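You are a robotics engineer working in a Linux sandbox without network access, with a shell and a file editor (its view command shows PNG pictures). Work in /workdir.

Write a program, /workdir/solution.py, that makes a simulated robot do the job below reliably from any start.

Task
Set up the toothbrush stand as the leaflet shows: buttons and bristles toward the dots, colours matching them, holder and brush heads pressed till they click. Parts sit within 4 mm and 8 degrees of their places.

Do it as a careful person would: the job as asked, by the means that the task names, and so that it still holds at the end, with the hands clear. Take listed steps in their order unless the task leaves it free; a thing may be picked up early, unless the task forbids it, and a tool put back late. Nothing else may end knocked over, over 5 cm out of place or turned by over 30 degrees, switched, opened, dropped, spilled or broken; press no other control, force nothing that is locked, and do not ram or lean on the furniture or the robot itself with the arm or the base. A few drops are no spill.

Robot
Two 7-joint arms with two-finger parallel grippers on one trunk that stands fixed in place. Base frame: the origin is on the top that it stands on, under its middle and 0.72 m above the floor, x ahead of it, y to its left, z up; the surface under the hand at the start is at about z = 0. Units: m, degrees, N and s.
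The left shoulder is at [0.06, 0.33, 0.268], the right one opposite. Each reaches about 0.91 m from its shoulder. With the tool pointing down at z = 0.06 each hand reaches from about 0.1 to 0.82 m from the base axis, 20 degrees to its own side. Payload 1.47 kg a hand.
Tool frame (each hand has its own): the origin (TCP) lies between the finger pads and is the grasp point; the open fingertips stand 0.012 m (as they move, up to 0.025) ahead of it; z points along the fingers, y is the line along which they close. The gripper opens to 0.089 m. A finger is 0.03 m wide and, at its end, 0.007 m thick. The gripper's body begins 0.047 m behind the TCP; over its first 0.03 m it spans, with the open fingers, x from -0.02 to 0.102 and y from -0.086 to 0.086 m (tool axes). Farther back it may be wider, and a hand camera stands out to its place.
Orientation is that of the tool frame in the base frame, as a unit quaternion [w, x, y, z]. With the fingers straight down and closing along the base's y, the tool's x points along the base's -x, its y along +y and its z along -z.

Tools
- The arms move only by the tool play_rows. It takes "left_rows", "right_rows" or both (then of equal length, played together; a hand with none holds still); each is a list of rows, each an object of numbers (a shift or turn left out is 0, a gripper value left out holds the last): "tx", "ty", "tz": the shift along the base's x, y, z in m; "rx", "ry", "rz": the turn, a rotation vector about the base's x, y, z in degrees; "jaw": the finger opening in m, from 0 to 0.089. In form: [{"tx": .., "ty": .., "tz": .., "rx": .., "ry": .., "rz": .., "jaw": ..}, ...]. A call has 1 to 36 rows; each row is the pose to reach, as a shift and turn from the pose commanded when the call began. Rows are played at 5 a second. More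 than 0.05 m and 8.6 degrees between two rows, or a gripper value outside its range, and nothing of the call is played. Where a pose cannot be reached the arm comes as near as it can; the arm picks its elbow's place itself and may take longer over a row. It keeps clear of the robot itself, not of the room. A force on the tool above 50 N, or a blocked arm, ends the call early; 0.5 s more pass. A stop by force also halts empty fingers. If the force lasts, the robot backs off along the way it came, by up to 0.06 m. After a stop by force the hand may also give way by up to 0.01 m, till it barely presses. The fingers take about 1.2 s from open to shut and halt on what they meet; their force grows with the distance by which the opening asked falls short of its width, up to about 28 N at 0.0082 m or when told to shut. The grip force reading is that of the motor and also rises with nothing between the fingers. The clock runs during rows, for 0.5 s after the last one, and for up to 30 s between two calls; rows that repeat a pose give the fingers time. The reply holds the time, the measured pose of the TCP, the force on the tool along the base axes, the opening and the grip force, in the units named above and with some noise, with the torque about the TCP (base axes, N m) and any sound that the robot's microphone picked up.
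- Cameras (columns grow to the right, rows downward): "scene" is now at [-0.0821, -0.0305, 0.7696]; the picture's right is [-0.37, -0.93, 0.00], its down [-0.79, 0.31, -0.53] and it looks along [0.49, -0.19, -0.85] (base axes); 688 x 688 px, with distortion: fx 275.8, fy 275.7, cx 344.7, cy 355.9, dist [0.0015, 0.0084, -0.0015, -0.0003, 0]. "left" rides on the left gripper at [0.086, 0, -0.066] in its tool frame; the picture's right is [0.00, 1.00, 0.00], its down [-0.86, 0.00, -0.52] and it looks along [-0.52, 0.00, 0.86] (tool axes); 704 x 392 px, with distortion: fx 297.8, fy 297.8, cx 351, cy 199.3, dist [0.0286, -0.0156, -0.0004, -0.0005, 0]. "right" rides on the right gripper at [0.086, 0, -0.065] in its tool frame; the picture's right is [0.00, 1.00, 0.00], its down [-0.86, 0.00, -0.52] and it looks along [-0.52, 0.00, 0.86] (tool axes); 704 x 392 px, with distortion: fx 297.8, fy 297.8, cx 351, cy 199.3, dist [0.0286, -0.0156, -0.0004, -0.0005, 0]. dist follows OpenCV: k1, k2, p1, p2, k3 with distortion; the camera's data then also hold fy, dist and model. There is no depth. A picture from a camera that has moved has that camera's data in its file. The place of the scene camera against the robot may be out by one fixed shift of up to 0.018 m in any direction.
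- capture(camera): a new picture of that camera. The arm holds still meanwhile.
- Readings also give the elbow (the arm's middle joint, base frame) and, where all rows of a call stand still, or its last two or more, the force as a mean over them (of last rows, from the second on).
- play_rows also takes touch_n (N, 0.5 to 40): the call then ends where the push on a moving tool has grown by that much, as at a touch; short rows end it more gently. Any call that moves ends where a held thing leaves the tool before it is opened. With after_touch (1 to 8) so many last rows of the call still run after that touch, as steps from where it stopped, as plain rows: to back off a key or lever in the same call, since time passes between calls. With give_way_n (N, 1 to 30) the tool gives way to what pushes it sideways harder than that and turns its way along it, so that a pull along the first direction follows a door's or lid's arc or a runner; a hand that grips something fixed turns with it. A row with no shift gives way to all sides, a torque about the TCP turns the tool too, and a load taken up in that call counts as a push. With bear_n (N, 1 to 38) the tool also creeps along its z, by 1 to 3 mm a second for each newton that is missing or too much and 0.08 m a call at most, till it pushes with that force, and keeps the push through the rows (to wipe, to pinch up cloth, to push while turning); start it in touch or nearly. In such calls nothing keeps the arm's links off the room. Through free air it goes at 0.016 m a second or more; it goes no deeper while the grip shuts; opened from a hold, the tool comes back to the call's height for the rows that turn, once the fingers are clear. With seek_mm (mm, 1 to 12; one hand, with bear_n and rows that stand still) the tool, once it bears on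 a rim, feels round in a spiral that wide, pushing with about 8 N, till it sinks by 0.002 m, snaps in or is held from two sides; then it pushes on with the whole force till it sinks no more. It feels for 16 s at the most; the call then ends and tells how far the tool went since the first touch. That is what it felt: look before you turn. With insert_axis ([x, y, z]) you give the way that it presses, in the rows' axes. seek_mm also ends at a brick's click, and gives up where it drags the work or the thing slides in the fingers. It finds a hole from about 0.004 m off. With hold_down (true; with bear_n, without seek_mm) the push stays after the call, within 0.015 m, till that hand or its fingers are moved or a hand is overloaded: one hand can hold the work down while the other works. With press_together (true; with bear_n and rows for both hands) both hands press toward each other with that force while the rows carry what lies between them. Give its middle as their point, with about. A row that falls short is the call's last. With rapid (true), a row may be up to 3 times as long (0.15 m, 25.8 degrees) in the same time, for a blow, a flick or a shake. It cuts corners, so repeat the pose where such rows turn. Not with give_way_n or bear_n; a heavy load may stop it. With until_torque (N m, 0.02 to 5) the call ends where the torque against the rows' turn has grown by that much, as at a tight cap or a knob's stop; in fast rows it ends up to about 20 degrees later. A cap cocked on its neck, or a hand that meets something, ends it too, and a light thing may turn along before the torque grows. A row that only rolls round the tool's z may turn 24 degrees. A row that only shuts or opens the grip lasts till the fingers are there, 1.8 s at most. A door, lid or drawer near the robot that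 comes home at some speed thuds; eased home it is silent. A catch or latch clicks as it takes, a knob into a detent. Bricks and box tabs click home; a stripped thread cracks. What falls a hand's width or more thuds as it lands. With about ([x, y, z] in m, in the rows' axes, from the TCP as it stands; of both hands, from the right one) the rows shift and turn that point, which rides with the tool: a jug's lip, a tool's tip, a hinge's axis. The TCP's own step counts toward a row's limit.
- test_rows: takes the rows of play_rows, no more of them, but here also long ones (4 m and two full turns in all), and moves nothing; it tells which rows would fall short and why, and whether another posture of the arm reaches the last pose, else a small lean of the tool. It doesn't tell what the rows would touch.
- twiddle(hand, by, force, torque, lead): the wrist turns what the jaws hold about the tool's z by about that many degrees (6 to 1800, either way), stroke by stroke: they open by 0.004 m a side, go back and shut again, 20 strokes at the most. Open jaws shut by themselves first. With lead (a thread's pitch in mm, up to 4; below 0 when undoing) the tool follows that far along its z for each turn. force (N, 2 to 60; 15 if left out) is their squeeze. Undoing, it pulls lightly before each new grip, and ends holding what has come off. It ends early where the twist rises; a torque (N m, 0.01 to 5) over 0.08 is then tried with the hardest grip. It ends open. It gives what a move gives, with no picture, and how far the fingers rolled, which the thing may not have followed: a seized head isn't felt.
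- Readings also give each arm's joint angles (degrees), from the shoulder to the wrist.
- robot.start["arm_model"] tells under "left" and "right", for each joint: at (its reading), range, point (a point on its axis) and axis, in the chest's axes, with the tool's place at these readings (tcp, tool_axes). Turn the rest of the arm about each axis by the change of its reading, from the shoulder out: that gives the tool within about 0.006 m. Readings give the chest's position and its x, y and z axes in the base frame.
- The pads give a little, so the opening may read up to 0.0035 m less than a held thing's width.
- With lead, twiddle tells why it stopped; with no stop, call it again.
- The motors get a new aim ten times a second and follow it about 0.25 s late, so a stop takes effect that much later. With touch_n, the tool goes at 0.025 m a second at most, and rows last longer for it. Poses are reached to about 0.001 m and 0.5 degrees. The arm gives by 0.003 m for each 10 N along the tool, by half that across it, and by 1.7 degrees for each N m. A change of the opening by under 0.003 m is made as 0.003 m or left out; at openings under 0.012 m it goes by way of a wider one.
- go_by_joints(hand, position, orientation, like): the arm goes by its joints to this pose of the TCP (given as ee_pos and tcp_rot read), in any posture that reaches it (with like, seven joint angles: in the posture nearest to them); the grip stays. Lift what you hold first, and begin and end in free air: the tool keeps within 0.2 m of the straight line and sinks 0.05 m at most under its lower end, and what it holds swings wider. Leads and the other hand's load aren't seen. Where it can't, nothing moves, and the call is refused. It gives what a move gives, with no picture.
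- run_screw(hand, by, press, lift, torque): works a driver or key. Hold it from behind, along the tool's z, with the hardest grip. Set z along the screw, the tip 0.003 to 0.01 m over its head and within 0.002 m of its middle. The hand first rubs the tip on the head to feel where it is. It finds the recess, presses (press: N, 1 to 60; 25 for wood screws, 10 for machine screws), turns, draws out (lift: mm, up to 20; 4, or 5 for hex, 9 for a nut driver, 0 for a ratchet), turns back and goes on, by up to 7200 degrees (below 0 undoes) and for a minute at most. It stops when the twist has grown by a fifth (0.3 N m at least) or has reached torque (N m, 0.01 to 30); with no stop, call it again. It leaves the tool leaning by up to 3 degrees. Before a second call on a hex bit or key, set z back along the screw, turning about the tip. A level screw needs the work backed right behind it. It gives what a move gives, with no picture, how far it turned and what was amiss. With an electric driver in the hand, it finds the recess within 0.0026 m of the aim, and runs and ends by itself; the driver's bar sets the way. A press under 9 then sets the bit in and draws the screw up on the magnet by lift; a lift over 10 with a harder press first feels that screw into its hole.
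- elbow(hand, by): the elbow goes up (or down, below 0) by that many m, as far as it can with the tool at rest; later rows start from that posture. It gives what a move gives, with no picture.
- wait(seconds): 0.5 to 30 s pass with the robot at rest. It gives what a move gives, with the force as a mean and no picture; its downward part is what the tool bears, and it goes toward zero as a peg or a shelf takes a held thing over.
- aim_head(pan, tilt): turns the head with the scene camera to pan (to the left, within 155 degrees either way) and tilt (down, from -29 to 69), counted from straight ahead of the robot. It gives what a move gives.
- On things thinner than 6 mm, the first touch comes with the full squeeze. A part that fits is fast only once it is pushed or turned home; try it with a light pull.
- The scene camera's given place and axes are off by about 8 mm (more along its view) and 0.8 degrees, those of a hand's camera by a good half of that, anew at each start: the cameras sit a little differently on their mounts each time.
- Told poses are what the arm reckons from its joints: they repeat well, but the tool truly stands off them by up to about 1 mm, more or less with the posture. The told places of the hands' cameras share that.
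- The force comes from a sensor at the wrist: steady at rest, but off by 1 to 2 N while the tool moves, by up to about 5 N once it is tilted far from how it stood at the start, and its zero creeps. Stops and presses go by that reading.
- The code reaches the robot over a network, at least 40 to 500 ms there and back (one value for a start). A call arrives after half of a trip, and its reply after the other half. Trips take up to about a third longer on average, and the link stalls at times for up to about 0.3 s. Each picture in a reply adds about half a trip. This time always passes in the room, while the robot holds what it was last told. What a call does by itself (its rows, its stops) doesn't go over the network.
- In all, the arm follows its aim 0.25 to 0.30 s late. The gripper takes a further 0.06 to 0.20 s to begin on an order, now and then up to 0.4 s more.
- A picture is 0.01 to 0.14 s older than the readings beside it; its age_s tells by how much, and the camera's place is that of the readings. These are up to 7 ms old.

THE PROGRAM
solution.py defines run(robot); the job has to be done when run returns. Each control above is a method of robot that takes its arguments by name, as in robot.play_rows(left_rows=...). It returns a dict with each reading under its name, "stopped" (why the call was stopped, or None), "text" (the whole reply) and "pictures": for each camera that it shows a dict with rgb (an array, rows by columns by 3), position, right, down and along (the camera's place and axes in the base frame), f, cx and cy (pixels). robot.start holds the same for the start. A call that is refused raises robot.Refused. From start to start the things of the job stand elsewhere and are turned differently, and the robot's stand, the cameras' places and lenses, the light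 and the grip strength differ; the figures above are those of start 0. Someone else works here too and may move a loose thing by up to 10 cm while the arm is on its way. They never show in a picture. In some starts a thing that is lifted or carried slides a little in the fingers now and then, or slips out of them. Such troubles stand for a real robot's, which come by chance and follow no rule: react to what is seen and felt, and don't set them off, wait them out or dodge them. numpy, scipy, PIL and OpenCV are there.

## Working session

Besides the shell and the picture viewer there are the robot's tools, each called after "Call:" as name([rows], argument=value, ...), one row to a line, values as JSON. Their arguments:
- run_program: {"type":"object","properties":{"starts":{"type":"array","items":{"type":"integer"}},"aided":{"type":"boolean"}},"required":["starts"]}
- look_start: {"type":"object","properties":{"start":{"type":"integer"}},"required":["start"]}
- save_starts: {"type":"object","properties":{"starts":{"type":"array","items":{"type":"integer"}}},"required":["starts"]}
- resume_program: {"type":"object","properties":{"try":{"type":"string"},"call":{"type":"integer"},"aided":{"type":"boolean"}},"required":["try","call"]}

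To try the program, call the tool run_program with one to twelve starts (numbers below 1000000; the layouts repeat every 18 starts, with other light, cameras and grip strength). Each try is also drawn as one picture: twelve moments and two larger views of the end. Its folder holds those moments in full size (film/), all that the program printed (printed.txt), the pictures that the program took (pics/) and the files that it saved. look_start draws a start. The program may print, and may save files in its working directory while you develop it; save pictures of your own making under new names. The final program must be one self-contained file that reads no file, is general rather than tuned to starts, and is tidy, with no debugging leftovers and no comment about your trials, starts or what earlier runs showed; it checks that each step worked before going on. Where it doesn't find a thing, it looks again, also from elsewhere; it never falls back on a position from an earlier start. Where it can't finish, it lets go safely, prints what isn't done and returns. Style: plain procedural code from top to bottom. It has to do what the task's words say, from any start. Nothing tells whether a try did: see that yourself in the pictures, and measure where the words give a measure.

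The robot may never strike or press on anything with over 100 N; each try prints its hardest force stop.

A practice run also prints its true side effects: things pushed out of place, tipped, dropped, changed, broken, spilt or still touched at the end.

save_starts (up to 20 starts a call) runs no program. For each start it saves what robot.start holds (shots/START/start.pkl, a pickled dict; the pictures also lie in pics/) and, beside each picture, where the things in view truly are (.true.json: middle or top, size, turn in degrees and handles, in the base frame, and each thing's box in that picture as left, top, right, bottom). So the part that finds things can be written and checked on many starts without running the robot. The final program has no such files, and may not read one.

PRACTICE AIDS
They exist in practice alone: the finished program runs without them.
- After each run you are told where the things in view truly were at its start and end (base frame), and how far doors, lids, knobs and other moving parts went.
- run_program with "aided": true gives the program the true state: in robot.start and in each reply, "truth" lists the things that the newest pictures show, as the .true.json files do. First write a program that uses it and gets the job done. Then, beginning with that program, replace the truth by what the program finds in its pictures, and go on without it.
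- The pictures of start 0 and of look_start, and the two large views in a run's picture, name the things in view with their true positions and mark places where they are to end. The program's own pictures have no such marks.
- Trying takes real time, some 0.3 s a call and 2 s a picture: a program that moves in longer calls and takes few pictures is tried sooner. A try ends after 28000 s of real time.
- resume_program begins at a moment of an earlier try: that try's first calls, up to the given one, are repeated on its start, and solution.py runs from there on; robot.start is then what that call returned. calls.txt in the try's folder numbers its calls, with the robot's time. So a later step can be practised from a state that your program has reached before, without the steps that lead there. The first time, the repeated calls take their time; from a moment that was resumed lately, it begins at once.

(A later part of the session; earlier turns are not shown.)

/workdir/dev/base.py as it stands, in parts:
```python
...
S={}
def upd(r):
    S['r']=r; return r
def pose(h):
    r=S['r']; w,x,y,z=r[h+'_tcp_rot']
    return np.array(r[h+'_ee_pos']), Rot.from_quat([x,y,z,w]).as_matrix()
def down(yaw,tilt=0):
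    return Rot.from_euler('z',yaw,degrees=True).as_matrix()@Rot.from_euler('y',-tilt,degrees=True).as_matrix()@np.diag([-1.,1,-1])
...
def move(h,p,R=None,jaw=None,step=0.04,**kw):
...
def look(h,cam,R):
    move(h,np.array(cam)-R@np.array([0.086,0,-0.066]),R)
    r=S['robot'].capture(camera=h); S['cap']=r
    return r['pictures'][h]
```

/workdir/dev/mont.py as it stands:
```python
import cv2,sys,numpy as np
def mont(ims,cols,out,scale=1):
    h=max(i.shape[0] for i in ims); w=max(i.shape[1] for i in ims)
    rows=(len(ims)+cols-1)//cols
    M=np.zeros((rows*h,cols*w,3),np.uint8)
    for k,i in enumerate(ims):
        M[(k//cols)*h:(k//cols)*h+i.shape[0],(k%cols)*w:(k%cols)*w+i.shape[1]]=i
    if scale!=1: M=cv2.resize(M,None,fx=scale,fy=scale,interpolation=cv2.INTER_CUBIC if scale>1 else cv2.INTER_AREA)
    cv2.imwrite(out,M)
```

Call:
run_program(starts=[1], aided=true)

```text
start 1: the program ran to its end; ended at 16 s after 18 calls; force stops 0; side effects: none; picture: runs/004_start1/film.png
truly, at the start (base frame, m): toothbrush base middle [0.366, 0.19, 0.013], turned 44.0 degrees; toothbrush handle middle [0.27, 0.059, 0.07], turned -139.0 degrees; colour ring middle [0.643, 0.55, 0.004], turned 117.0 degrees; bristle cover middle [0.377, 0.577, 0.013], turned -36.0 degrees; toothbrush handle middle [0.201, 0.05, 0.07], turned -117.0 degrees; colour ring middle [0.494, 0.421, 0.004], turned -151.0 degrees; bristle cover middle [0.47, 0.46, 0.013], turned -129.0 degrees; toothbrush handle middle [0.169, -0.03, 0.07], turned -99.0 degrees; colour ring middle [0.662, 0.328, 0.004], turned 179.0 degrees; bristle cover middle [0.509, 0.644, 0.013], turned 129.0 degrees; toothbrush handle middle [0.11, 0.018, 0.07], turned -107.0 degrees; colour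 ring middle [0.616, 0.444, 0.012], turned 70.0 degrees; bristle cover middle [0.723, 0.322, 0.013], turned -82.0 degrees; tooth tumbler middle [0.313, 0.349, 0.038], turned -134.0 degrees; mint paste tube middle [0.249, -0.033, 0.056], turned 47.0 degrees; sand timer middle [0.288, -0.081, 0.038], turned 97.0 degrees
truly, at the end (base frame, m): toothbrush base middle [0.366, 0.19, 0.013], turned 44.0 degrees; toothbrush handle middle [0.27, 0.059, 0.07], turned -139.0 degrees; toothbrush handle middle [0.201, 0.05, 0.07], turned -117.0 degrees; toothbrush handle middle [0.169, -0.03, 0.07], turned -99.0 degrees; colour ring middle [0.662, 0.328, 0.004], turned 179.0 degrees; bristle cover middle [0.509, 0.644, 0.013], turned 129.0 degrees; toothbrush handle middle [0.11, 0.018, 0.07], turned -107.0 degrees; bristle cover middle [0.723, 0.322, 0.013], turned -82.0 degrees; tooth tumbler middle [0.313, 0.349, 0.038], turned -134.0 degrees; mint paste tube middle [0.249, -0.033, 0.056], turned 47.0 degrees; sand timer middle [0.288, -0.081, 0.038], turned 97.0 degrees; toothbrush head middle [0.561, 0.325, 0.042], turned -131.0 degrees; toothbrush head middle [0.524, 0.283, 0.042], turned -131.0 degrees; tube holder middle [0.148, 0.227, 0.018], turned 140.0 degrees; toothbrush stand leaflet middle [0.516, 0.07, 0.133], turned -136.0 degrees; mouthwash bottle middle [0.219, -0.474, 0.075], turned -127.0 degrees
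move left [0.4439 0.1761 0.29  ] err [ 0.     -0.001   0.0003] 0.15 None [0.0, -0.9, -0.4] [-9.5, -29.5, 23.2, 138.0, 28.5, 53.6, 133.8] []
time_s: 2.2
left_ee_pos: [0.4439, 0.1751, 0.2903]
left_tcp_rot: [0.175, 0.376, 0.907, -0.073]
left_ft_force: [0.0, -0.9, -0.4]
left_ft_torque: [0.09, 0.0, 0.03]
left_opening: 0.0888
left_finger_force: 0.1
left_joint angles: [-9.5, -29.5, 23.2, 138.0, 28.5, 53.6, 133.8]
left_elbow: [-0.037, 0.2929, 0.5471]
right_ee_pos: [0.3271, -0.3303, 0.2161]
right_tcp_rot: [0.0, 0.0, 1.0, 0.0]
right_ft_force: [-0.1, 0.0, 0.0]
right_ft_torque: [0.0, -0.01, 0.0]
right_opening: 0.0888
right_finger_force: 0.1
right_joint angles: [48.8, -55.0, -39.1, 151.9, -31.9, 78.0, -148.8]
right_elbow: [-0.058, -0.5149, 0.47]
left joints allow a turn about the tool's z of: [360.0, -70.0]
chest position: [0.0002, -0.0, 0.268]
chest axes: [[1.0, 0.0, 0.0], [0.0, 1.0, 0.0], [0.0, 0.0, 1.0]]
head pan, tilt: [24.6, 59.6]
move left [0.652  0.1801 0.2979] err [ 0.0003  0.0008 -0.0005] 0.14 None [-0.3, -0.2, 0.0] [-9.7, 21.7, 27.9, 82.3, -5.3, 69.6, 152.1] []
move left [0.5813 0.1094 0.2979] err [-0.0005  0.0001  0.0001] 0.18 None [0.0, -0.3, -0.3] [-6.1, 10.8, 30.4, 96.6, -2.0, 64.6, 159.2] []
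move left [0.5106 0.0387 0.2979] err [-0.      0.0005 -0.0001] 0.23 None [0.0, 0.0, -0.3] [-0.8, 3.9, 33.9, 104.4, -0.2, 62.4, 168.0] []
move left [ 0.4399 -0.032   0.2979] err [-0.     -0.0004  0.0006] 0.17 None [-0.1, -0.6, -0.4] [123.8, 24.6, -93.2, 105.3, 29.0, 68.4, 158.4] []
move left [ 0.4099 -0.002   0.23  ] err [ 0.0001 -0.0004 -0.0005] 0.19 None [0.0, -0.1, -0.2] [137.2, 27.3, -102.5, 122.4, 34.0, 58.1, 153.6] []
move left [0.4806 0.0687 0.23  ] err [ 0.0001 -0.0001  0.0005] 0.4 None [-0.1, -0.5, -0.2] [123.0, 19.3, -98.3, 120.5, 27.6, 55.4, 146.1] []
move left [0.5513 0.1394 0.23  ] err [-0.0002  0.0007 -0.0012] 0.27 None [-0.3, -0.6, -0.4] [91.7, 18.0, -78.4, 113.1, 27.1, 57.1, 136.8] []
move left [0.622  0.2101 0.23  ] err [ 0.0009 -0.0003  0.0007] 0.23 None [-0.1, 0.0, -0.5] [64.1, 27.9, -65.4, 99.4, 35.6, 64.5, 123.8] []
{'stopped': None, 'text': 'taken', 'taken': ''}
['toothbrush base', 'toothbrush handle', 'colour ring', 'bristle cover', 'toothbrush handle', 'colour ring', 'bristle cover', 'toothbrush handle', 'colour ring', 'bristle cover', 'toothbrush handle', 'colour ring', 'bristle cover', 'tooth tumbler', 'mint paste tube', 'sand timer']
```

```bash
cd /workdir; ls runs/004_start1 runs/004_start1/pics; cat runs/004_start1/calls.txt | cut -c1-200 | head -5; python3 -c "
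import sys;sys.path.insert(0,'dev')
from mont import *
import glob
fs=sorted(glob.glob('runs/004_start1/pics/*left.png'))
ims=[cv2.rotate(cv2.imread(f),cv2.ROTATE_180) for f in fs]
print(fs)
mont(ims[1:2],1,'tmp/a.png',2.2)
mont(ims[2:],2,'tmp/b.png',1)
"
```

```text
runs/004_start1:
calls.txt
film
film.png
pics
printed.txt
solution.py

runs/004_start1/pics:
000_left.json
000_left.png
000_right.json
000_right.png
000_scene.json
000_scene.png
002_left.json
002_left.png
004_left.json
004_left.png
007_left.json
007_left.png
009_left.json
009_left.png
011_left.json
011_left.png
014_left.json
014_left.png
016_left.json
016_left.png
018_left.json
018_left.png
020_left.json
020_left.png
1 2.2 s play_rows
2 2.3 s capture
3 4.1 s play_rows
4 4.2 s capture
5 5.5 s play_rows
['runs/004_start1/pics/000_left.png', 'runs/004_start1/pics/002_left.png', 'runs/004_start1/pics/004_left.png', 'runs/004_start1/pics/007_left.png', 'runs/004_start1/pics/009_left.png', 'runs/004_start1/pics/011_left.png', 'runs/004_start1/pics/014_left.png', 'runs/004_start1/pics/016_left.png', 'runs/004_start1/pics/018_left.png', 'runs/004_start1/pics/020_left.png']
```

View /workdir/tmp/a.png

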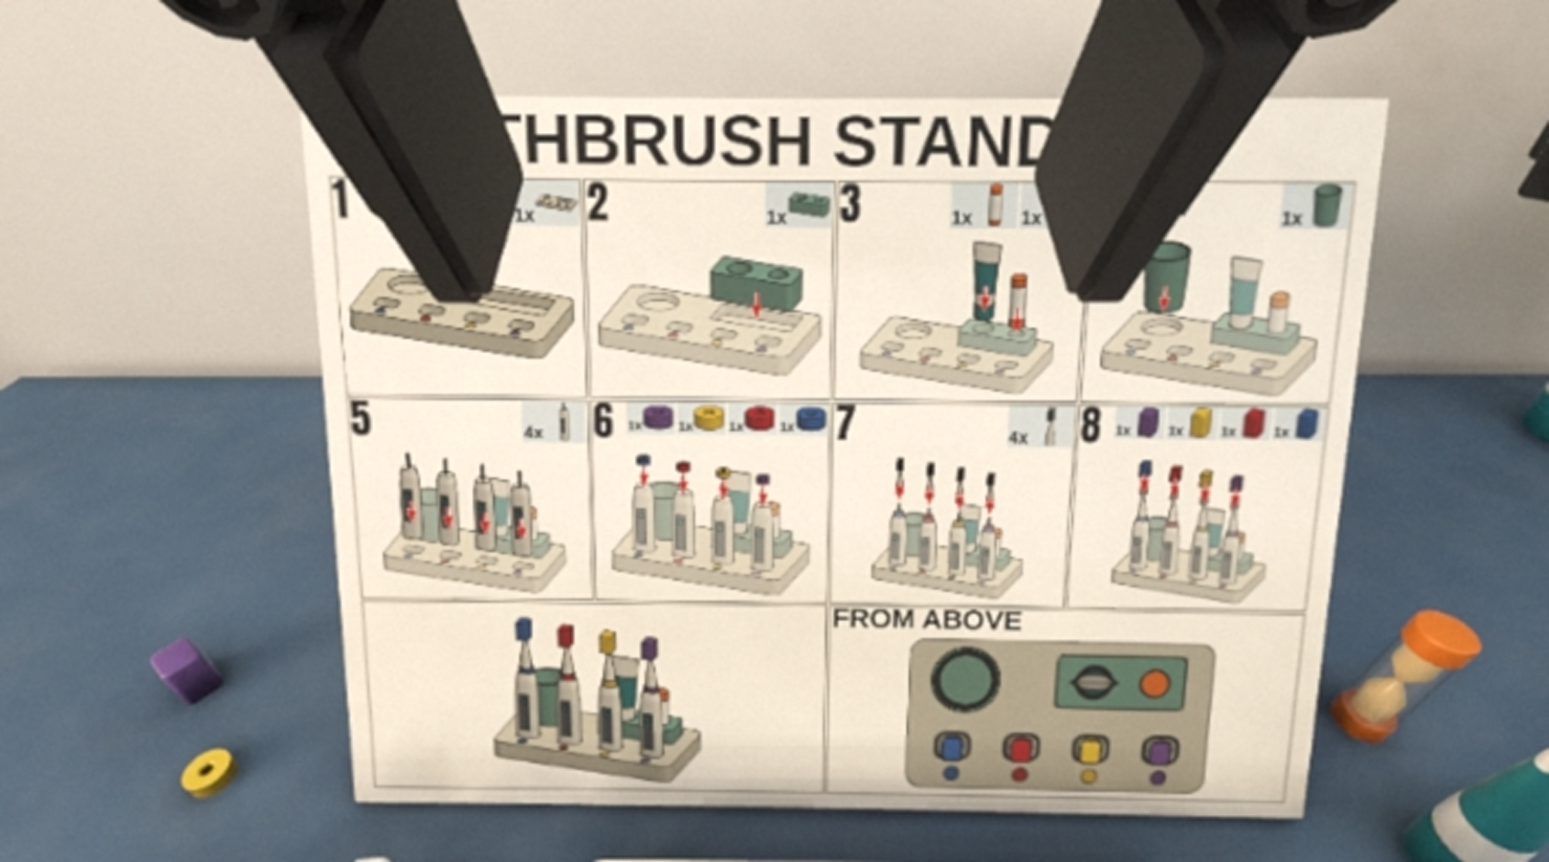

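```bash
cd /workdir; python3 -c "
import sys;sys.path.insert(0,'dev')
from mont import *
import glob
fs=sorted(glob.glob('runs/004_start1/pics/*left.png'))
ims=[cv2.rotate(cv2.imread(f),cv2.ROTATE_180) for f in fs]
mont([ims[6],ims[7],ims[8],ims[9]],2,'tmp/b.png',1.3)
"
```

```text
(no output)
```

View /workdir/tmp/b.png

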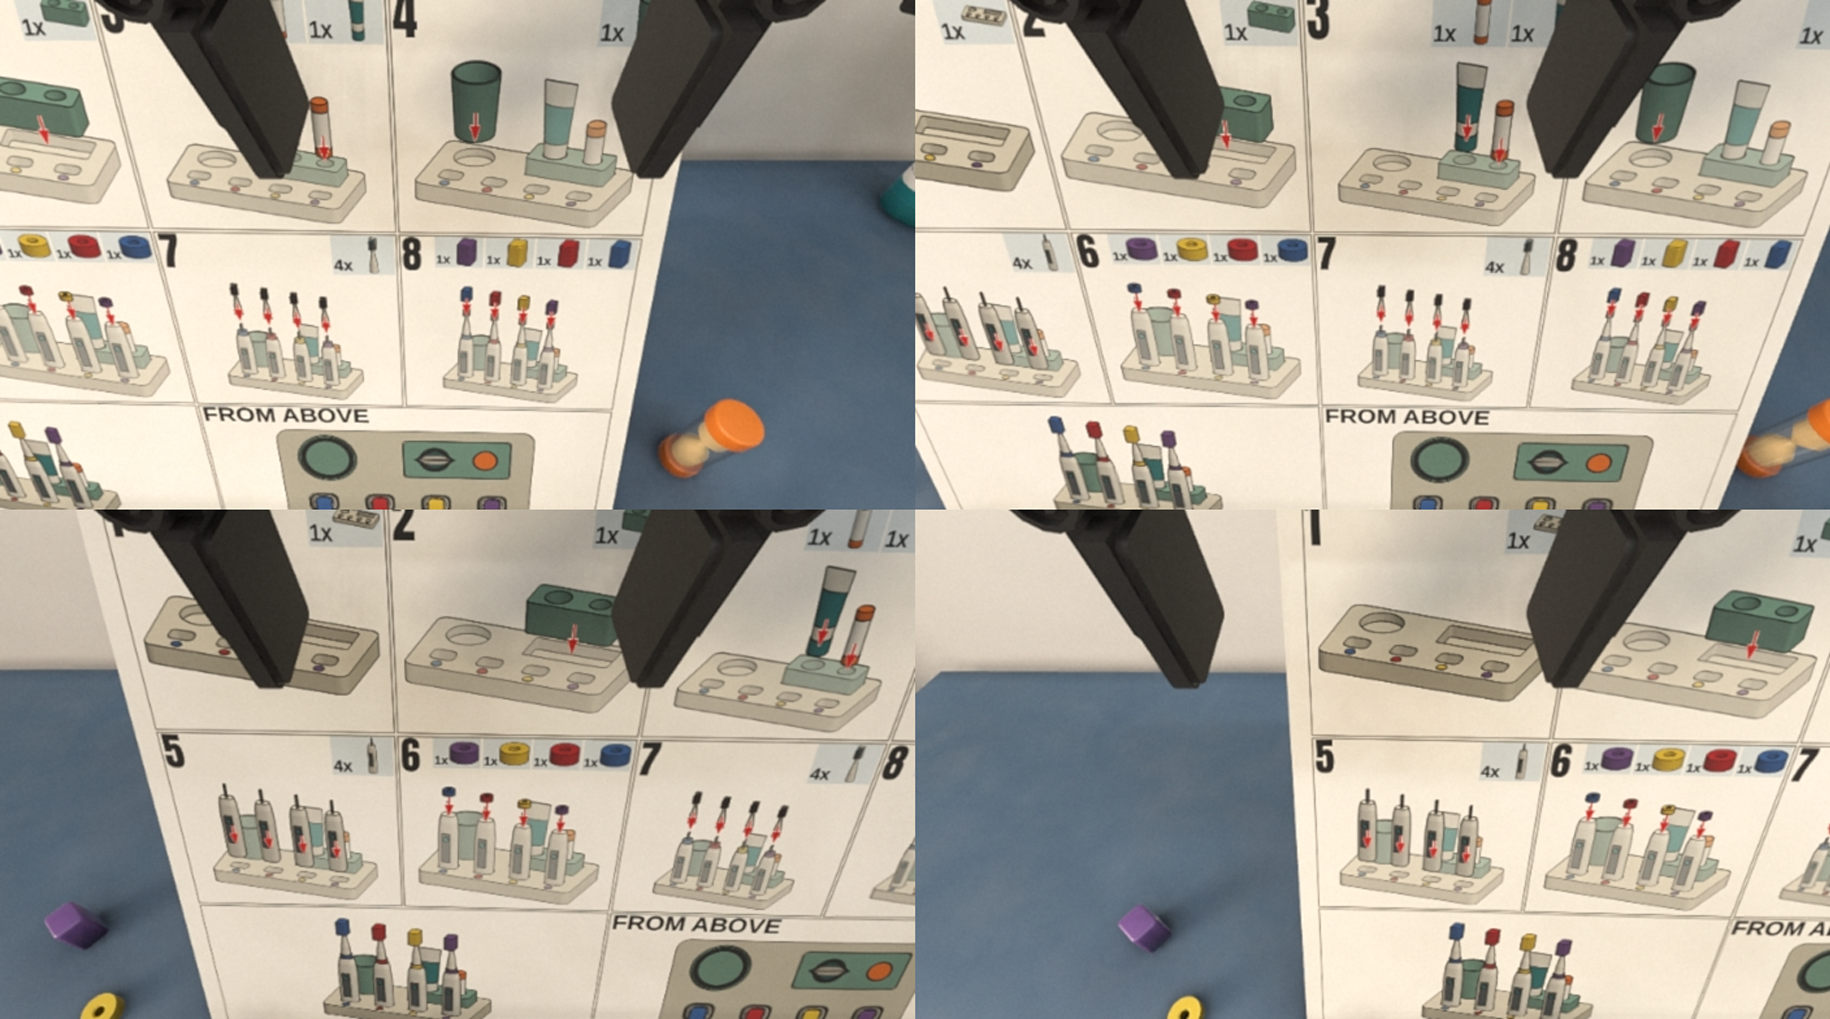

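```bash
cd /workdir; cat >> dev/base.py <<'E'
CAM=np.array([0.086,0,-0.066]); AL=np.array([-0.5176,0,0.8556])
def lookat(h,t,yaw,tilt,dist,off=0):
    R=down(yaw,tilt)
    a=Rot.from_euler('y',off,degrees=True).as_matrix()@AL
    return look(h,np.array(t)-dist*(R@a),R)
def up(h,z=0.3):
    p,R=pose(h); p[2]=max(z,p[2]); move(h,p)
E
cat dev/base.py > solution.py; cat >> solution.py <<'E'
def run(robot):
    S['robot']=robot; upd(robot.start)
    h='left'
    lookat(h,[0.366,0.19,0.026],-46,-20,0.2,8)
    lookat(h,[0.366,0.19,0.026],-46,0,0.25,8)
    up(h,0.25)
    lookat(h,[0.58,0.35,0.05],-41,0,0.17,8)
    lookat(h,[0.58,0.35,0.05],-41,25,0.15,5)
    lookat(h,[0.58,0.35,0.05],-41,-25,0.15,5)
    up(h,0.2)
    lookat(h,[0.6,0.37,0.05],20,20,0.15,5)
    lookat(h,[0.48,0.44,0.01],0,0,0.13,10)
    lookat(h,[0.48,0.44,0.01],0,-25,0.13,0)
    up(h,0.22)
    lookat(h,[0.313,0.349,0.04],-30,0,0.2,10)
    up(h,0.22)
    lookat(h,[0.148,0.227,0.036],-70,-20,0.17,10)
    up(h,0.25)
    lookat(h,[0.27,0.059,0.09],-90,10,0.2,5)
    lookat(h,[0.27,0.059,0.14],-90,-15,0.14,0)
    lookat(h,[0.26,-0.05,0.1],-90,0,0.2,0)
E
```

```text
(no output)
```

Call:
run_program(starts=[1], aided=true)

```text
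start 1: the program ran to its end; ended at 32 s after 31 calls; force stops 0; side effects: none; picture: runs/005_start1/film.png
truly, at the start (base frame, m): toothbrush base middle [0.366, 0.19, 0.013], turned 44.0 degrees; toothbrush handle middle [0.27, 0.059, 0.07], turned -139.0 degrees; colour ring middle [0.643, 0.55, 0.004], turned 117.0 degrees; bristle cover middle [0.377, 0.577, 0.013], turned -36.0 degrees; toothbrush handle middle [0.201, 0.05, 0.07], turned -117.0 degrees; colour ring middle [0.494, 0.421, 0.004], turned -151.0 degrees; bristle cover middle [0.47, 0.46, 0.013], turned -129.0 degrees; toothbrush handle middle [0.169, -0.03, 0.07], turned -99.0 degrees; colour ring middle [0.662, 0.328, 0.004], turned 179.0 degrees; bristle cover middle [0.509, 0.644, 0.013], turned 129.0 degrees; toothbrush handle middle [0.11, 0.018, 0.07], turned -107.0 degrees; colour ring middle [0.616, 0.444, 0.012], turned 70.0 degrees; bristle cover middle [0.723, 0.322, 0.013], turned -82.0 degrees; tooth tumbler middle [0.313, 0.349, 0.038], turned -134.0 degrees; mint paste tube middle [0.249, -0.033, 0.056], turned 47.0 degrees; sand timer middle [0.288, -0.081, 0.038], turned 97.0 degrees
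truly, at the end (base frame, m): toothbrush base middle [0.366, 0.19, 0.013], turned 44.0 degrees; toothbrush handle middle [0.27, 0.059, 0.07], turned -139.0 degrees; bristle cover middle [0.377, 0.577, 0.013], turned -36.0 degrees; toothbrush handle middle [0.201, 0.05, 0.07], turned -117.0 degrees; colour ring middle [0.494, 0.421, 0.004], turned -151.0 degrees; bristle cover middle [0.47, 0.46, 0.013], turned -129.0 degrees; toothbrush handle middle [0.169, -0.03, 0.07], turned -99.0 degrees; bristle cover middle [0.509, 0.644, 0.013], turned 129.0 degrees; toothbrush handle middle [0.11, 0.018, 0.07], turned -107.0 degrees; tooth tumbler middle [0.313, 0.349, 0.038], turned -134.0 degrees; mint paste tube middle [0.249, -0.033, 0.056], turned 47.0 degrees; sand timer middle [0.288, -0.081, 0.038], turned 97.0 degrees; toothbrush head middle [0.561, 0.325, 0.042], turned -131.0 degrees; toothbrush head middle [0.524, 0.283, 0.042], turned -131.0 degrees; tube holder middle [0.148, 0.227, 0.018], turned 140.0 degrees; mouthwash bottle middle [0.219, -0.474, 0.075], turned -127.0 degrees
move left [0.3988 0.1561 0.1343] err [0.0001 0.001  0.0002] 0.02 None [-0.1, 0.6, 0.1] [-11.6, 7.0, 42.7, 125.2, -10.3, 69.5, 171.0] []
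move left [0.3574 0.1989 0.1898] err [-0.     -0.0002 -0.    ] 0.66 None [-0.1, 0.0, 0.0] [-9.0, -30.7, 30.4, 148.3, 17.8, 59.6, 142.3] []
move left [0.3574 0.1987 0.25  ] err [-0.0004 -0.0015 -0.0001] 0.91 None [-0.3, 0.0, -0.3] [-9.6, -33.7, 28.1, 140.1, 15.9, 71.1, 143.3] []
move left [0.5944 0.3375 0.1403] err [0.0012 0.0008 0.0002] 0.42 None [-0.1, 0.1, 0.0] [-21.3, 19.1, 22.3, 108.9, -8.7, 53.8, 143.9] []
move left [0.5717 0.3572 0.1206] err [-0.0002 -0.0004  0.0003] 0.68 None [-0.2, -0.6, -0.4] [-38.8, 10.0, 32.3, 131.8, 32.1, 25.8, 103.8] []
move left [0.6155 0.3192 0.1038] err [-0.0007 -0.0003 -0.0005] 0.61 None [-0.3, 0.5, 0.1] [-3.9, 42.1, 15.6, 77.7, -23.1, 84.5, 156.5] []
move left [0.6148 0.3189 0.2   ] err [-0.0003  0.0004 -0.0008] 0.16 None [-0.4, 0.6, -0.7] [-2.2, 37.8, 14.8, 68.8, -21.1, 96.9, 152.6] []
move left [0.5955 0.3683 0.1213] err [0.0011 0.0001 0.0012] 0.38 None [-0.7, -0.2, 0.2] [58.9, 24.0, -61.5, 127.5, 32.6, 25.1, 175.3] []
move left [0.519  0.44   0.0652] err [-0.0012 -0.0002 -0.0004] 0.5 None [0.1, -0.3, -0.4] [40.5, 25.8, -55.2, 126.5, 32.4, 42.6, 143.2] []
move left [0.5161 0.44   0.0431] err [ 0.0003  0.0003 -0.0005] 0.27 None [0.6, 0.4, 0.2] [28.6, 45.5, -48.6, 100.3, 25.7, 74.8, 149.5] []
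move left [0.5164 0.4403 0.22  ] err [-0.0004  0.0002  0.0004] 0.16 None [-0.3, 0.5, -0.4] [32.0, 31.7, -56.2, 89.2, 15.3, 95.8, 153.0] []
move left [0.3249 0.3421 0.1605] err [ 0.0011 -0.0006 -0.0005] 0.54 None [-0.6, 0.0, -0.2] [30.8, -44.1, -32.3, 160.4, -25.7, 61.3, 169.1] []
move left [0.326  0.3415 0.22  ] err [-0.0005  0.0006  0.0002] 0.48 None [-0.2, 0.0, 0.0] [25.2, -45.9, -23.1, 153.0, -17.5, 71.4, 164.4] []
move left [0.1667 0.1755 0.1145] err [-0.0007 -0.0007 -0.    ] 0.4 None [-0.1, 0.0, 0.2] [51.9, -31.1, 8.6, 163.4, 0.1, 67.2, 168.4] []
move left [0.166  0.1748 0.25  ] err [ 0.0001  0.0002 -0.0001] 0.54 None [-0.1, 0.3, 0.0] [51.6, -41.4, 6.7, 146.4, -0.4, 93.9, 166.0] []
move left [0.27   0.0809 0.2014] err [0.0004 0.     0.0005] 0.52 None [-0.1, -0.1, -0.3] [56.5, -33.1, -10.1, 153.1, 1.4, 52.7, 136.7] []
move left [0.27   0.032  0.1884] err [ 0.     -0.0011  0.0002] 0.31 None [-0.2, 0.2, 0.1] [57.0, -7.4, 2.3, 130.3, -7.7, 70.0, 152.9] []
move left [ 0.26   -0.0325  0.2051] err [0.0003 0.0011 0.0001] 0.54 None [-0.3, 0.2, -0.2] [57.9, -8.9, 3.1, 130.4, 0.2, 58.9, 150.9] []
```

```bash
cd /workdir; python3 -c "
import sys;sys.path.insert(0,'dev')
from mont import *
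import glob
fs=sorted(glob.glob('runs/005_start1/pics/*left.png'))[1:]
print(fs)
ims=[cv2.rotate(cv2.imread(f),cv2.ROTATE_180) for f in fs]
mont(ims[:6],2,'tmp/a.png',1.25)
mont(ims[6:8]+ims[9:13],2,'tmp/b.png',1.25)
"
```

```text
['runs/005_start1/pics/002_left.png', 'runs/005_start1/pics/004_left.png', 'runs/005_start1/pics/008_left.png', 'runs/005_start1/pics/010_left.png', 'runs/005_start1/pics/013_left.png', 'runs/005_start1/pics/016_left.png', 'runs/005_start1/pics/019_left.png', 'runs/005_start1/pics/021_left.png', 'runs/005_start1/pics/024_left.png', 'runs/005_start1/pics/028_left.png', 'runs/005_start1/pics/032_left.png', 'runs/005_start1/pics/034_left.png', 'runs/005_start1/pics/036_left.png']
```

View /workdir/tmp/a.png

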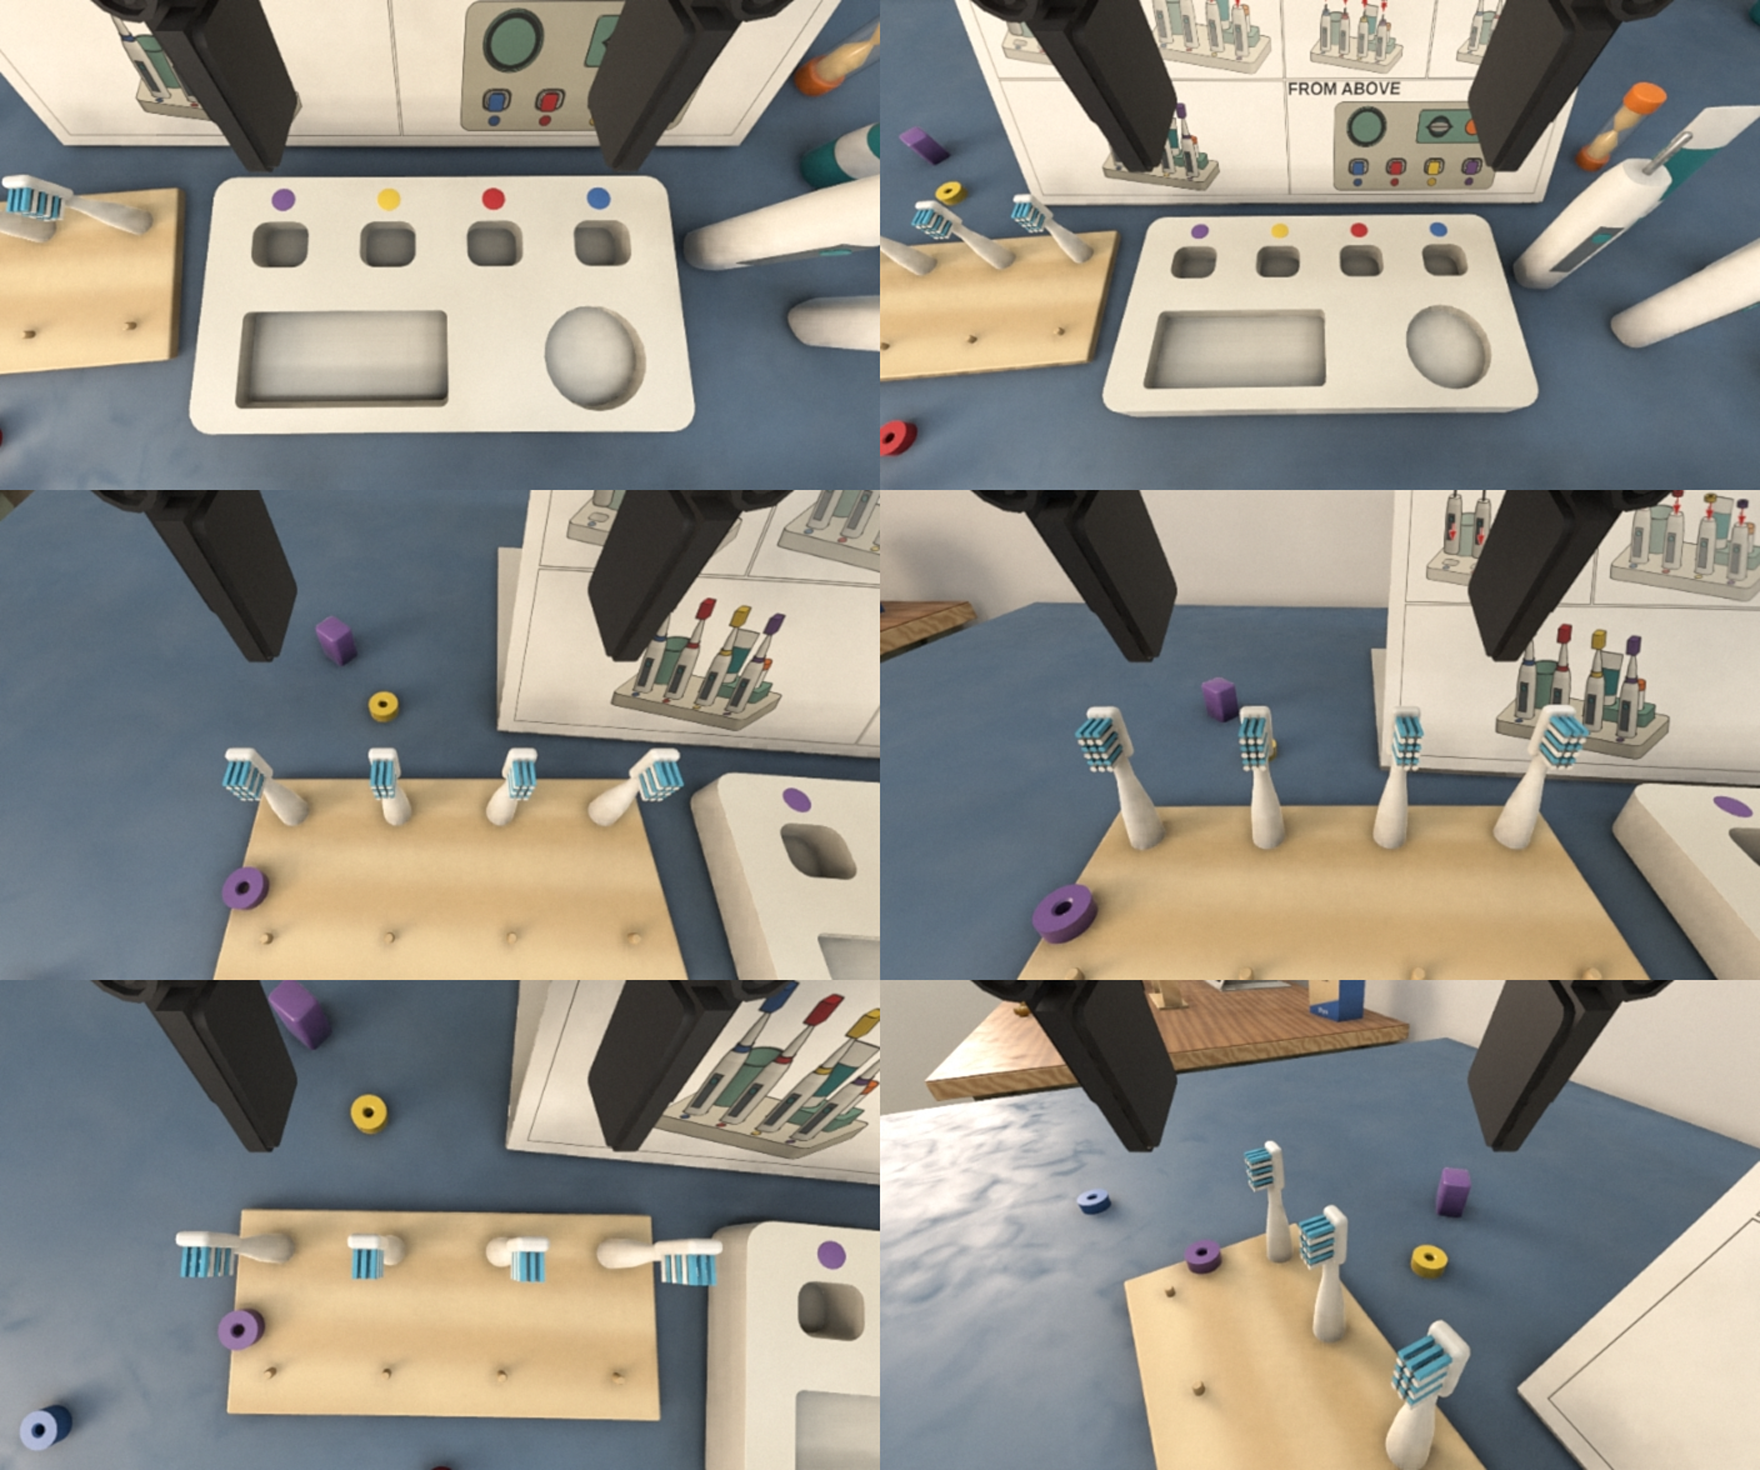

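View /workdir/tmp/b.png

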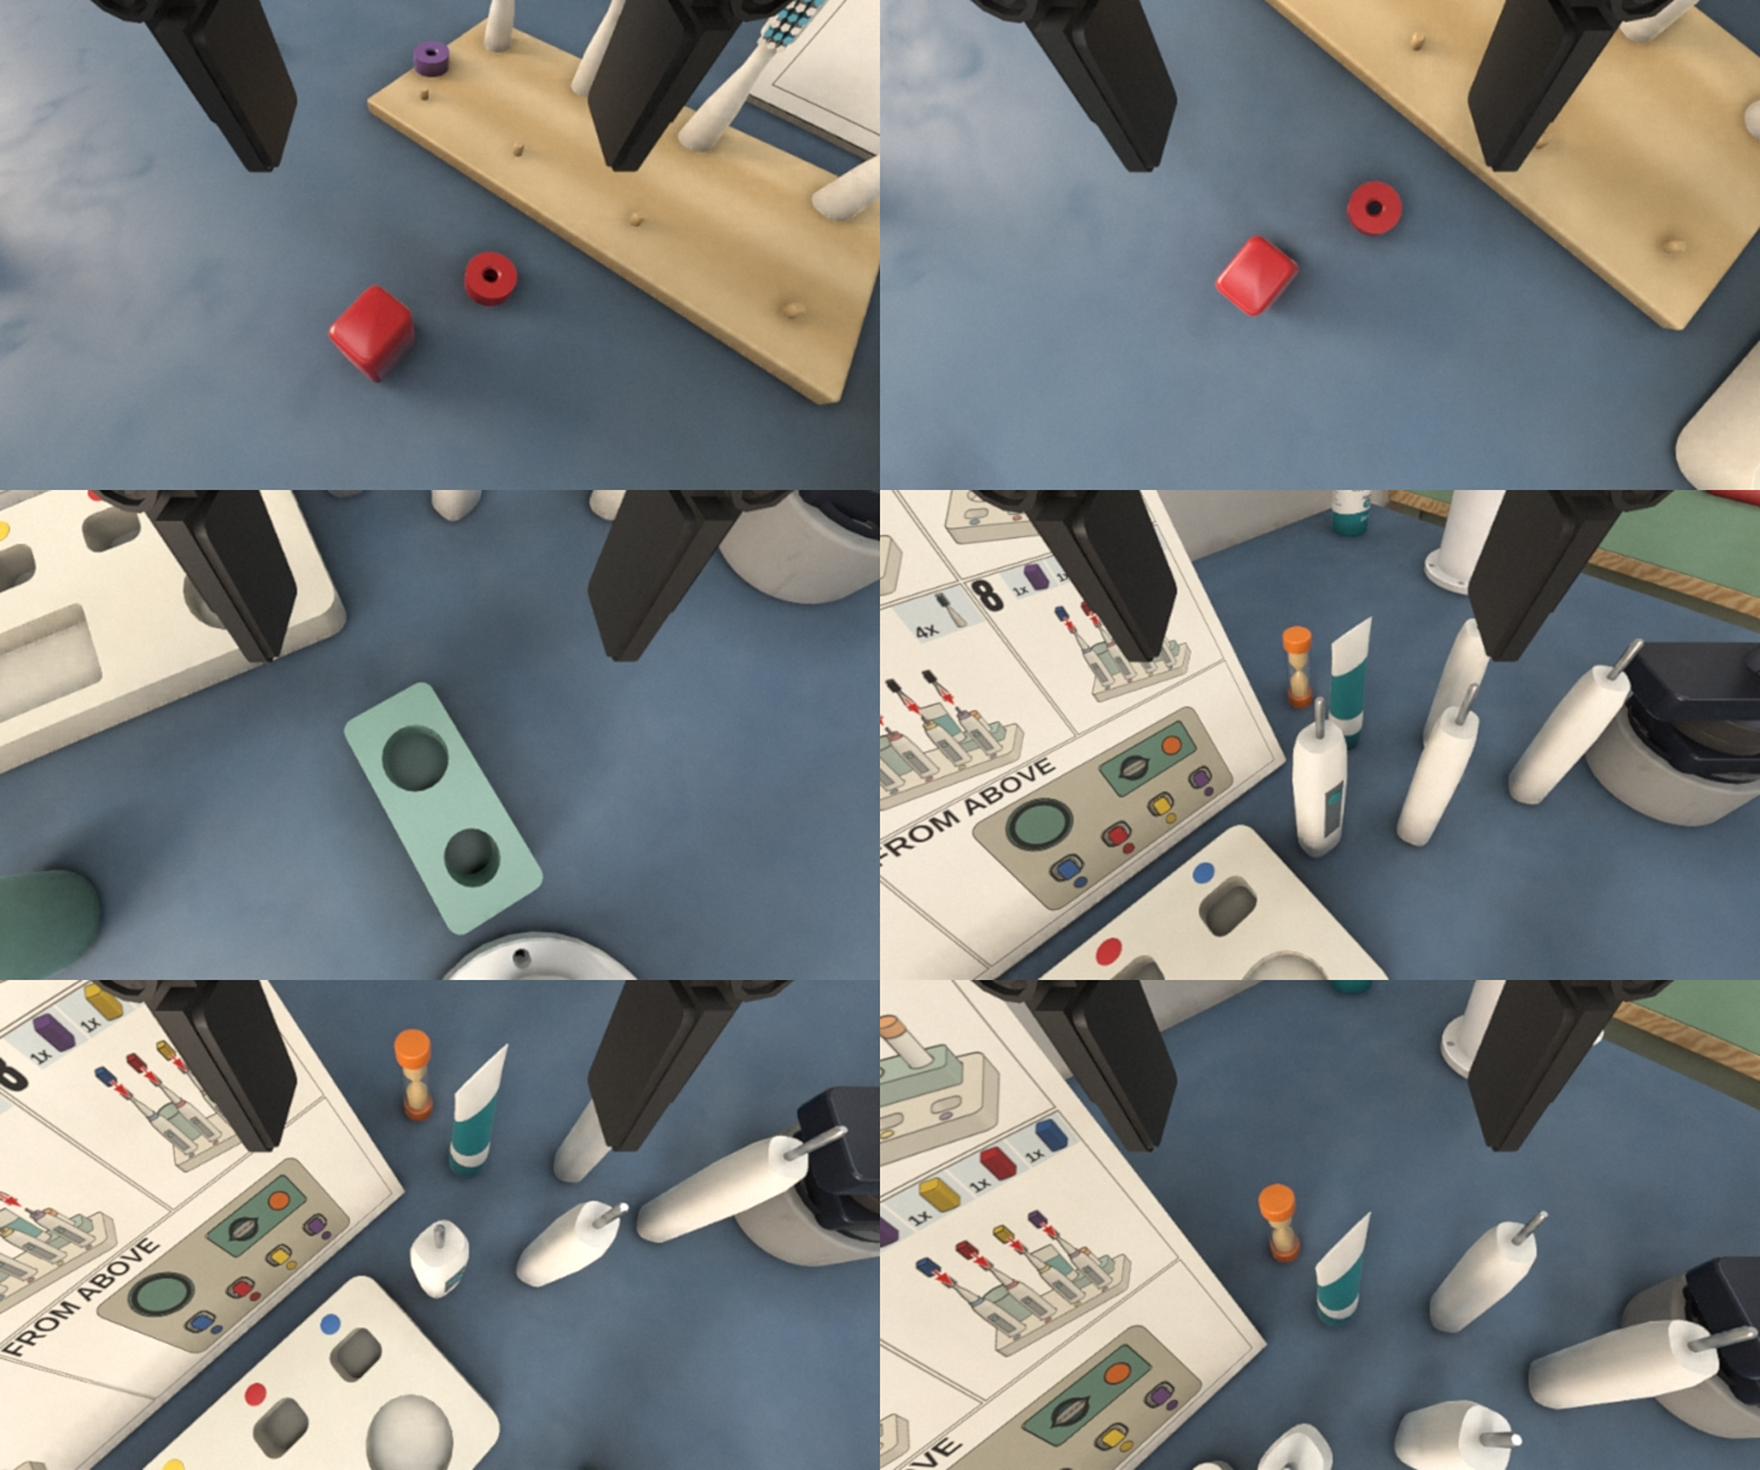

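```bash
cd /workdir; cat dev/base.py > solution.py; cat >> solution.py <<'E'
import time
def rows_to(p0,R0,p,R,n=None,hold=0):
    d=np.array(p)-p0; rv=Rot.from_matrix(R@R0.T).as_rotvec(degrees=True)
    n=n or int(max(1,np.ceil(np.linalg.norm(d)/0.04),np.ceil(np.linalg.norm(rv)/8)))
    rows=[dict(zip(('tx','ty','tz','rx','ry','rz'),map(float,np.r_[d,rv]*k/n))) for k in range(1,n+1)]
    return rows+[rows[-1]]*hold
def err(h,p,R):
    p1,R1=pose(h); return (p1-p)*1000, Rot.from_matrix(R1@R.T).as_rotvec(degrees=True).round(2)
def run(robot):
    S['robot']=robot; upd(robot.start)
    h='left'; t0=time.time()
    cp,cR=pose(h)
    for p,R in [([0.4,0.25,0.2],down(-45)),([0.45,0.3,0.2],down(-90)),([0.45,0.3,0.15],down(-90)),([0.6,0.5,0.15],down(-30))]:
        p=np.array(p)
        upd(robot.play_rows(left_rows=rows_to(cp,cR,p,R))); cp,cR=p,R
        print('go',*err(h,p,R),S['r']['time_s'],round(time.time()-t0,1))
        upd(robot.wait(seconds=1)); print(' wait',*err(h,p,R))
        upd(robot.play_rows(left_rows=[{}]*3)); print(' zero',*err(h,p,R))
        for k in range(3):
            e,a=err(h,p,R)
            upd(robot.play_rows(left_rows=[dict(zip(('tx','ty','tz','rx','ry','rz'),map(float,np.r_[-e/1000,-a])))]))
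            cp=cp-e/1000; cR=Rot.from_rotvec(-a,degrees=True).as_matrix()@cR
            print(' corr',*err(h,p,R))
    for k in range(5):
        upd(robot.play_rows(left_rows=[{'tx':0.0003}])); print(' step',*err(h,p,R))
    for j in (0.089,0.07,0.05,0.04,0.03,0.02,0.012,0.0):
        upd(robot.play_rows(left_rows=[{'jaw':j}])); t1=time.time()
        c=robot.capture(camera=h); print(j,S['r']['left_opening'],S['r']['left_finger_force'],S['r']['time_s'],round(time.time()-t1,1),c['pictures'][h]['position'],pose(h)[0])
    print(robot.test_rows(left_rows=[{'tx':0.5}]))
    print(robot.test_rows(left_rows=[{'tx':-0.2},{'tx':-0.2,'rz':170}]))
    print(robot.test_rows(left_rows=[{'tx':-0.1}]))
    for k in range(3):
        r=upd(robot.play_rows(left_rows=[{'tz':-0.045}],touch_n=3)); print(r['stopped'],pose(h)[0],r['left_ft_force'])
    print(r['text'][:300]); print([k for k in r])
    upd(robot.play_rows(left_rows=[{}]*3)); print(pose(h)[0],S['r']['left_ft_force'])
    upd(robot.play_rows(left_rows=[{'tz':0.01}])); print(pose(h)[0],S['r']['left_ft_force'])
    print(time.time()-t0)
E
```

```text
(no output)
```

Call:
run_program(starts=[19])

```text
start 19: the program ran to its end; ended at 64 s after 53 calls; force stops 0; side effects: none; picture: runs/006_start19/film.png
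truly, at the start (base frame, m): toothbrush base middle [0.366, 0.19, 0.013], turned 44.0 degrees; toothbrush handle middle [0.27, 0.059, 0.07], turned -139.0 degrees; colour ring middle [0.643, 0.55, 0.004], turned 117.0 degrees; bristle cover middle [0.377, 0.577, 0.013], turned -36.0 degrees; toothbrush handle middle [0.201, 0.05, 0.07], turned -117.0 degrees; colour ring middle [0.494, 0.421, 0.004], turned -151.0 degrees; bristle cover middle [0.47, 0.46, 0.013], turned -129.0 degrees; toothbrush handle middle [0.169, -0.03, 0.07], turned -99.0 degrees; colour ring middle [0.662, 0.328, 0.004], turned 179.0 degrees; bristle cover middle [0.509, 0.644, 0.013], turned 129.0 degrees; toothbrush handle middle [0.11, 0.018, 0.07], turned -107.0 degrees; colour ring middle [0.616, 0.444, 0.012], turned 70.0 degrees; bristle cover middle [0.723, 0.322, 0.013], turned -82.0 degrees; tooth tumbler middle [0.313, 0.349, 0.038], turned -134.0 degrees; mint paste tube middle [0.249, -0.033, 0.056], turned 47.0 degrees; sand timer middle [0.288, -0.081, 0.038], turned 97.0 degrees
truly, at the end (base frame, m): toothbrush base middle [0.366, 0.19, 0.013], turned 44.0 degrees; toothbrush handle middle [0.27, 0.059, 0.07], turned -139.0 degrees; colour ring middle [0.643, 0.55, 0.004], turned 117.0 degrees; toothbrush handle middle [0.201, 0.05, 0.07], turned -117.0 degrees; colour ring middle [0.494, 0.421, 0.004], turned -151.0 degrees; bristle cover middle [0.47, 0.46, 0.013], turned -129.0 degrees; toothbrush handle middle [0.169, -0.03, 0.07], turned -99.0 degrees; colour ring middle [0.662, 0.328, 0.004], turned 179.0 degrees; bristle cover middle [0.509, 0.644, 0.013], turned 129.0 degrees; toothbrush handle middle [0.11, 0.018, 0.07], turned -107.0 degrees; colour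 ring middle [0.616, 0.444, 0.012], turned 70.0 degrees; bristle cover middle [0.723, 0.322, 0.013], turned -82.0 degrees; tooth tumbler middle [0.313, 0.349, 0.038], turned -134.0 degrees; mint paste tube middle [0.249, -0.033, 0.056], turned 47.0 degrees; sand timer middle [0.288, -0.081, 0.038], turned 97.0 degrees; toothbrush head middle [0.635, 0.409, 0.042], turned -131.0 degrees
[0.6011 0.4997 0.15  ]
0.07 0.0699 0.0 41.5 1.3 [0.5264 0.5419 0.2163] [0.601  0.5    0.1499]
0.05 0.0502 0.0 43.4 1.9 [0.5264 0.5419 0.2162] [0.601  0.5    0.1499]
0.04 0.0399 0.1 45.1 1.2 [0.5264 0.5419 0.2162] [0.601  0.5    0.1498]
0.03 0.03 0.0 46.8 1.3 [0.5264 0.5419 0.2162] [0.601  0.5    0.1498]
0.02 0.0201 0.0 48.7 1.9 [0.5264 0.5419 0.2161] [0.601  0.5    0.1498]
0.012 0.0122 0.1 50.4 1.3 [0.5264 0.5419 0.2161] [0.601  0.5    0.1497]
0.0 0.0 22.2 52.1 1.4 [0.5264 0.5419 0.216 ] [0.601  0.5    0.1497]
{'stopped': None, 'text': 'left hand would fall short: row 1 (row 1: the arm is stretched; short by 0.35 m and 0.0 degrees; no clear posture reaches the last pose from here)', 'left hand would fall short': 'row 1 (row 1: the arm is stretched; short by 0.35 m and 0.0 degrees; no clear posture reaches the last pose from here)', 'pictures': {}}
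{'stopped': None, 'text': 'left hand would fall short: row 2 (row 2: joint 2, 7 at its end (1 is at the shoulder); short by 0.001 m and 59.0 degrees; another posture of the arm reaches the last pose)', 'left hand would fall short': 'row 2 (row 2: joint 2, 7 at its end (1 is at the shoulder); short by 0.001 m and 59.0 degrees; another posture of the arm reaches the last pose)', 'pictures': {}}
{'stopped': None, 'text': 'every row is in reach', 'every row is in reach': '', 'pictures': {}}
None [0.601  0.4998 0.1047] [0.0, 0.0, -0.1]
None [0.601  0.4997 0.0596] [-0.2, 0.0, 0.1]
stopped in row 1 (left hand): the force on the tool changed by as much as was asked; the commanded pose now lies on the row's line, as far along as the tool got [0.6011 0.4996 0.0244] [-0.6, 0.1, 0.5]
time_s: 61.4
left_ee_pos: [0.6011, 0.4996, 0.0244]
left_tcp_rot: [-0.001, 0.258, 0.966, 0.001]
left_ft_force: [-0.6, 0.1, 0.5]
left_ft_torque: [0.0, -0.04, 0.0]
left_opening: 0.0
left_finger_force: 22.0
left_joint angles: [-23.4, 34.6, 6.6, 104.8, -5.9, 40.9, 136.7]
left_elbow: [0.254, 0.4079, 0.480
['stopped', 'text', 'time_s', 'left_ee_pos', 'left_tcp_rot', 'left_ft_force', 'left_ft_torque', 'left_opening', 'left_finger_force', 'left_joint angles', 'left_elbow', 'right_ee_pos', 'right_tcp_rot', 'right_ft_force', 'right_ft_torque', 'right_opening', 'right_finger_force', 'right_joint angles', 'right_elbow', "left joints allow a turn about the tool's z of", 'chest position', 'chest axes', 'head pan, tilt', 'stopped in row 1 (left hand)', 'pictures']
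[0.6011 0.4995 0.0244] [-0.4, 0.1, 0.2]
[0.6006 0.4993 0.0342] [-0.2, 0.0, 0.0]
83.93871879577637
```

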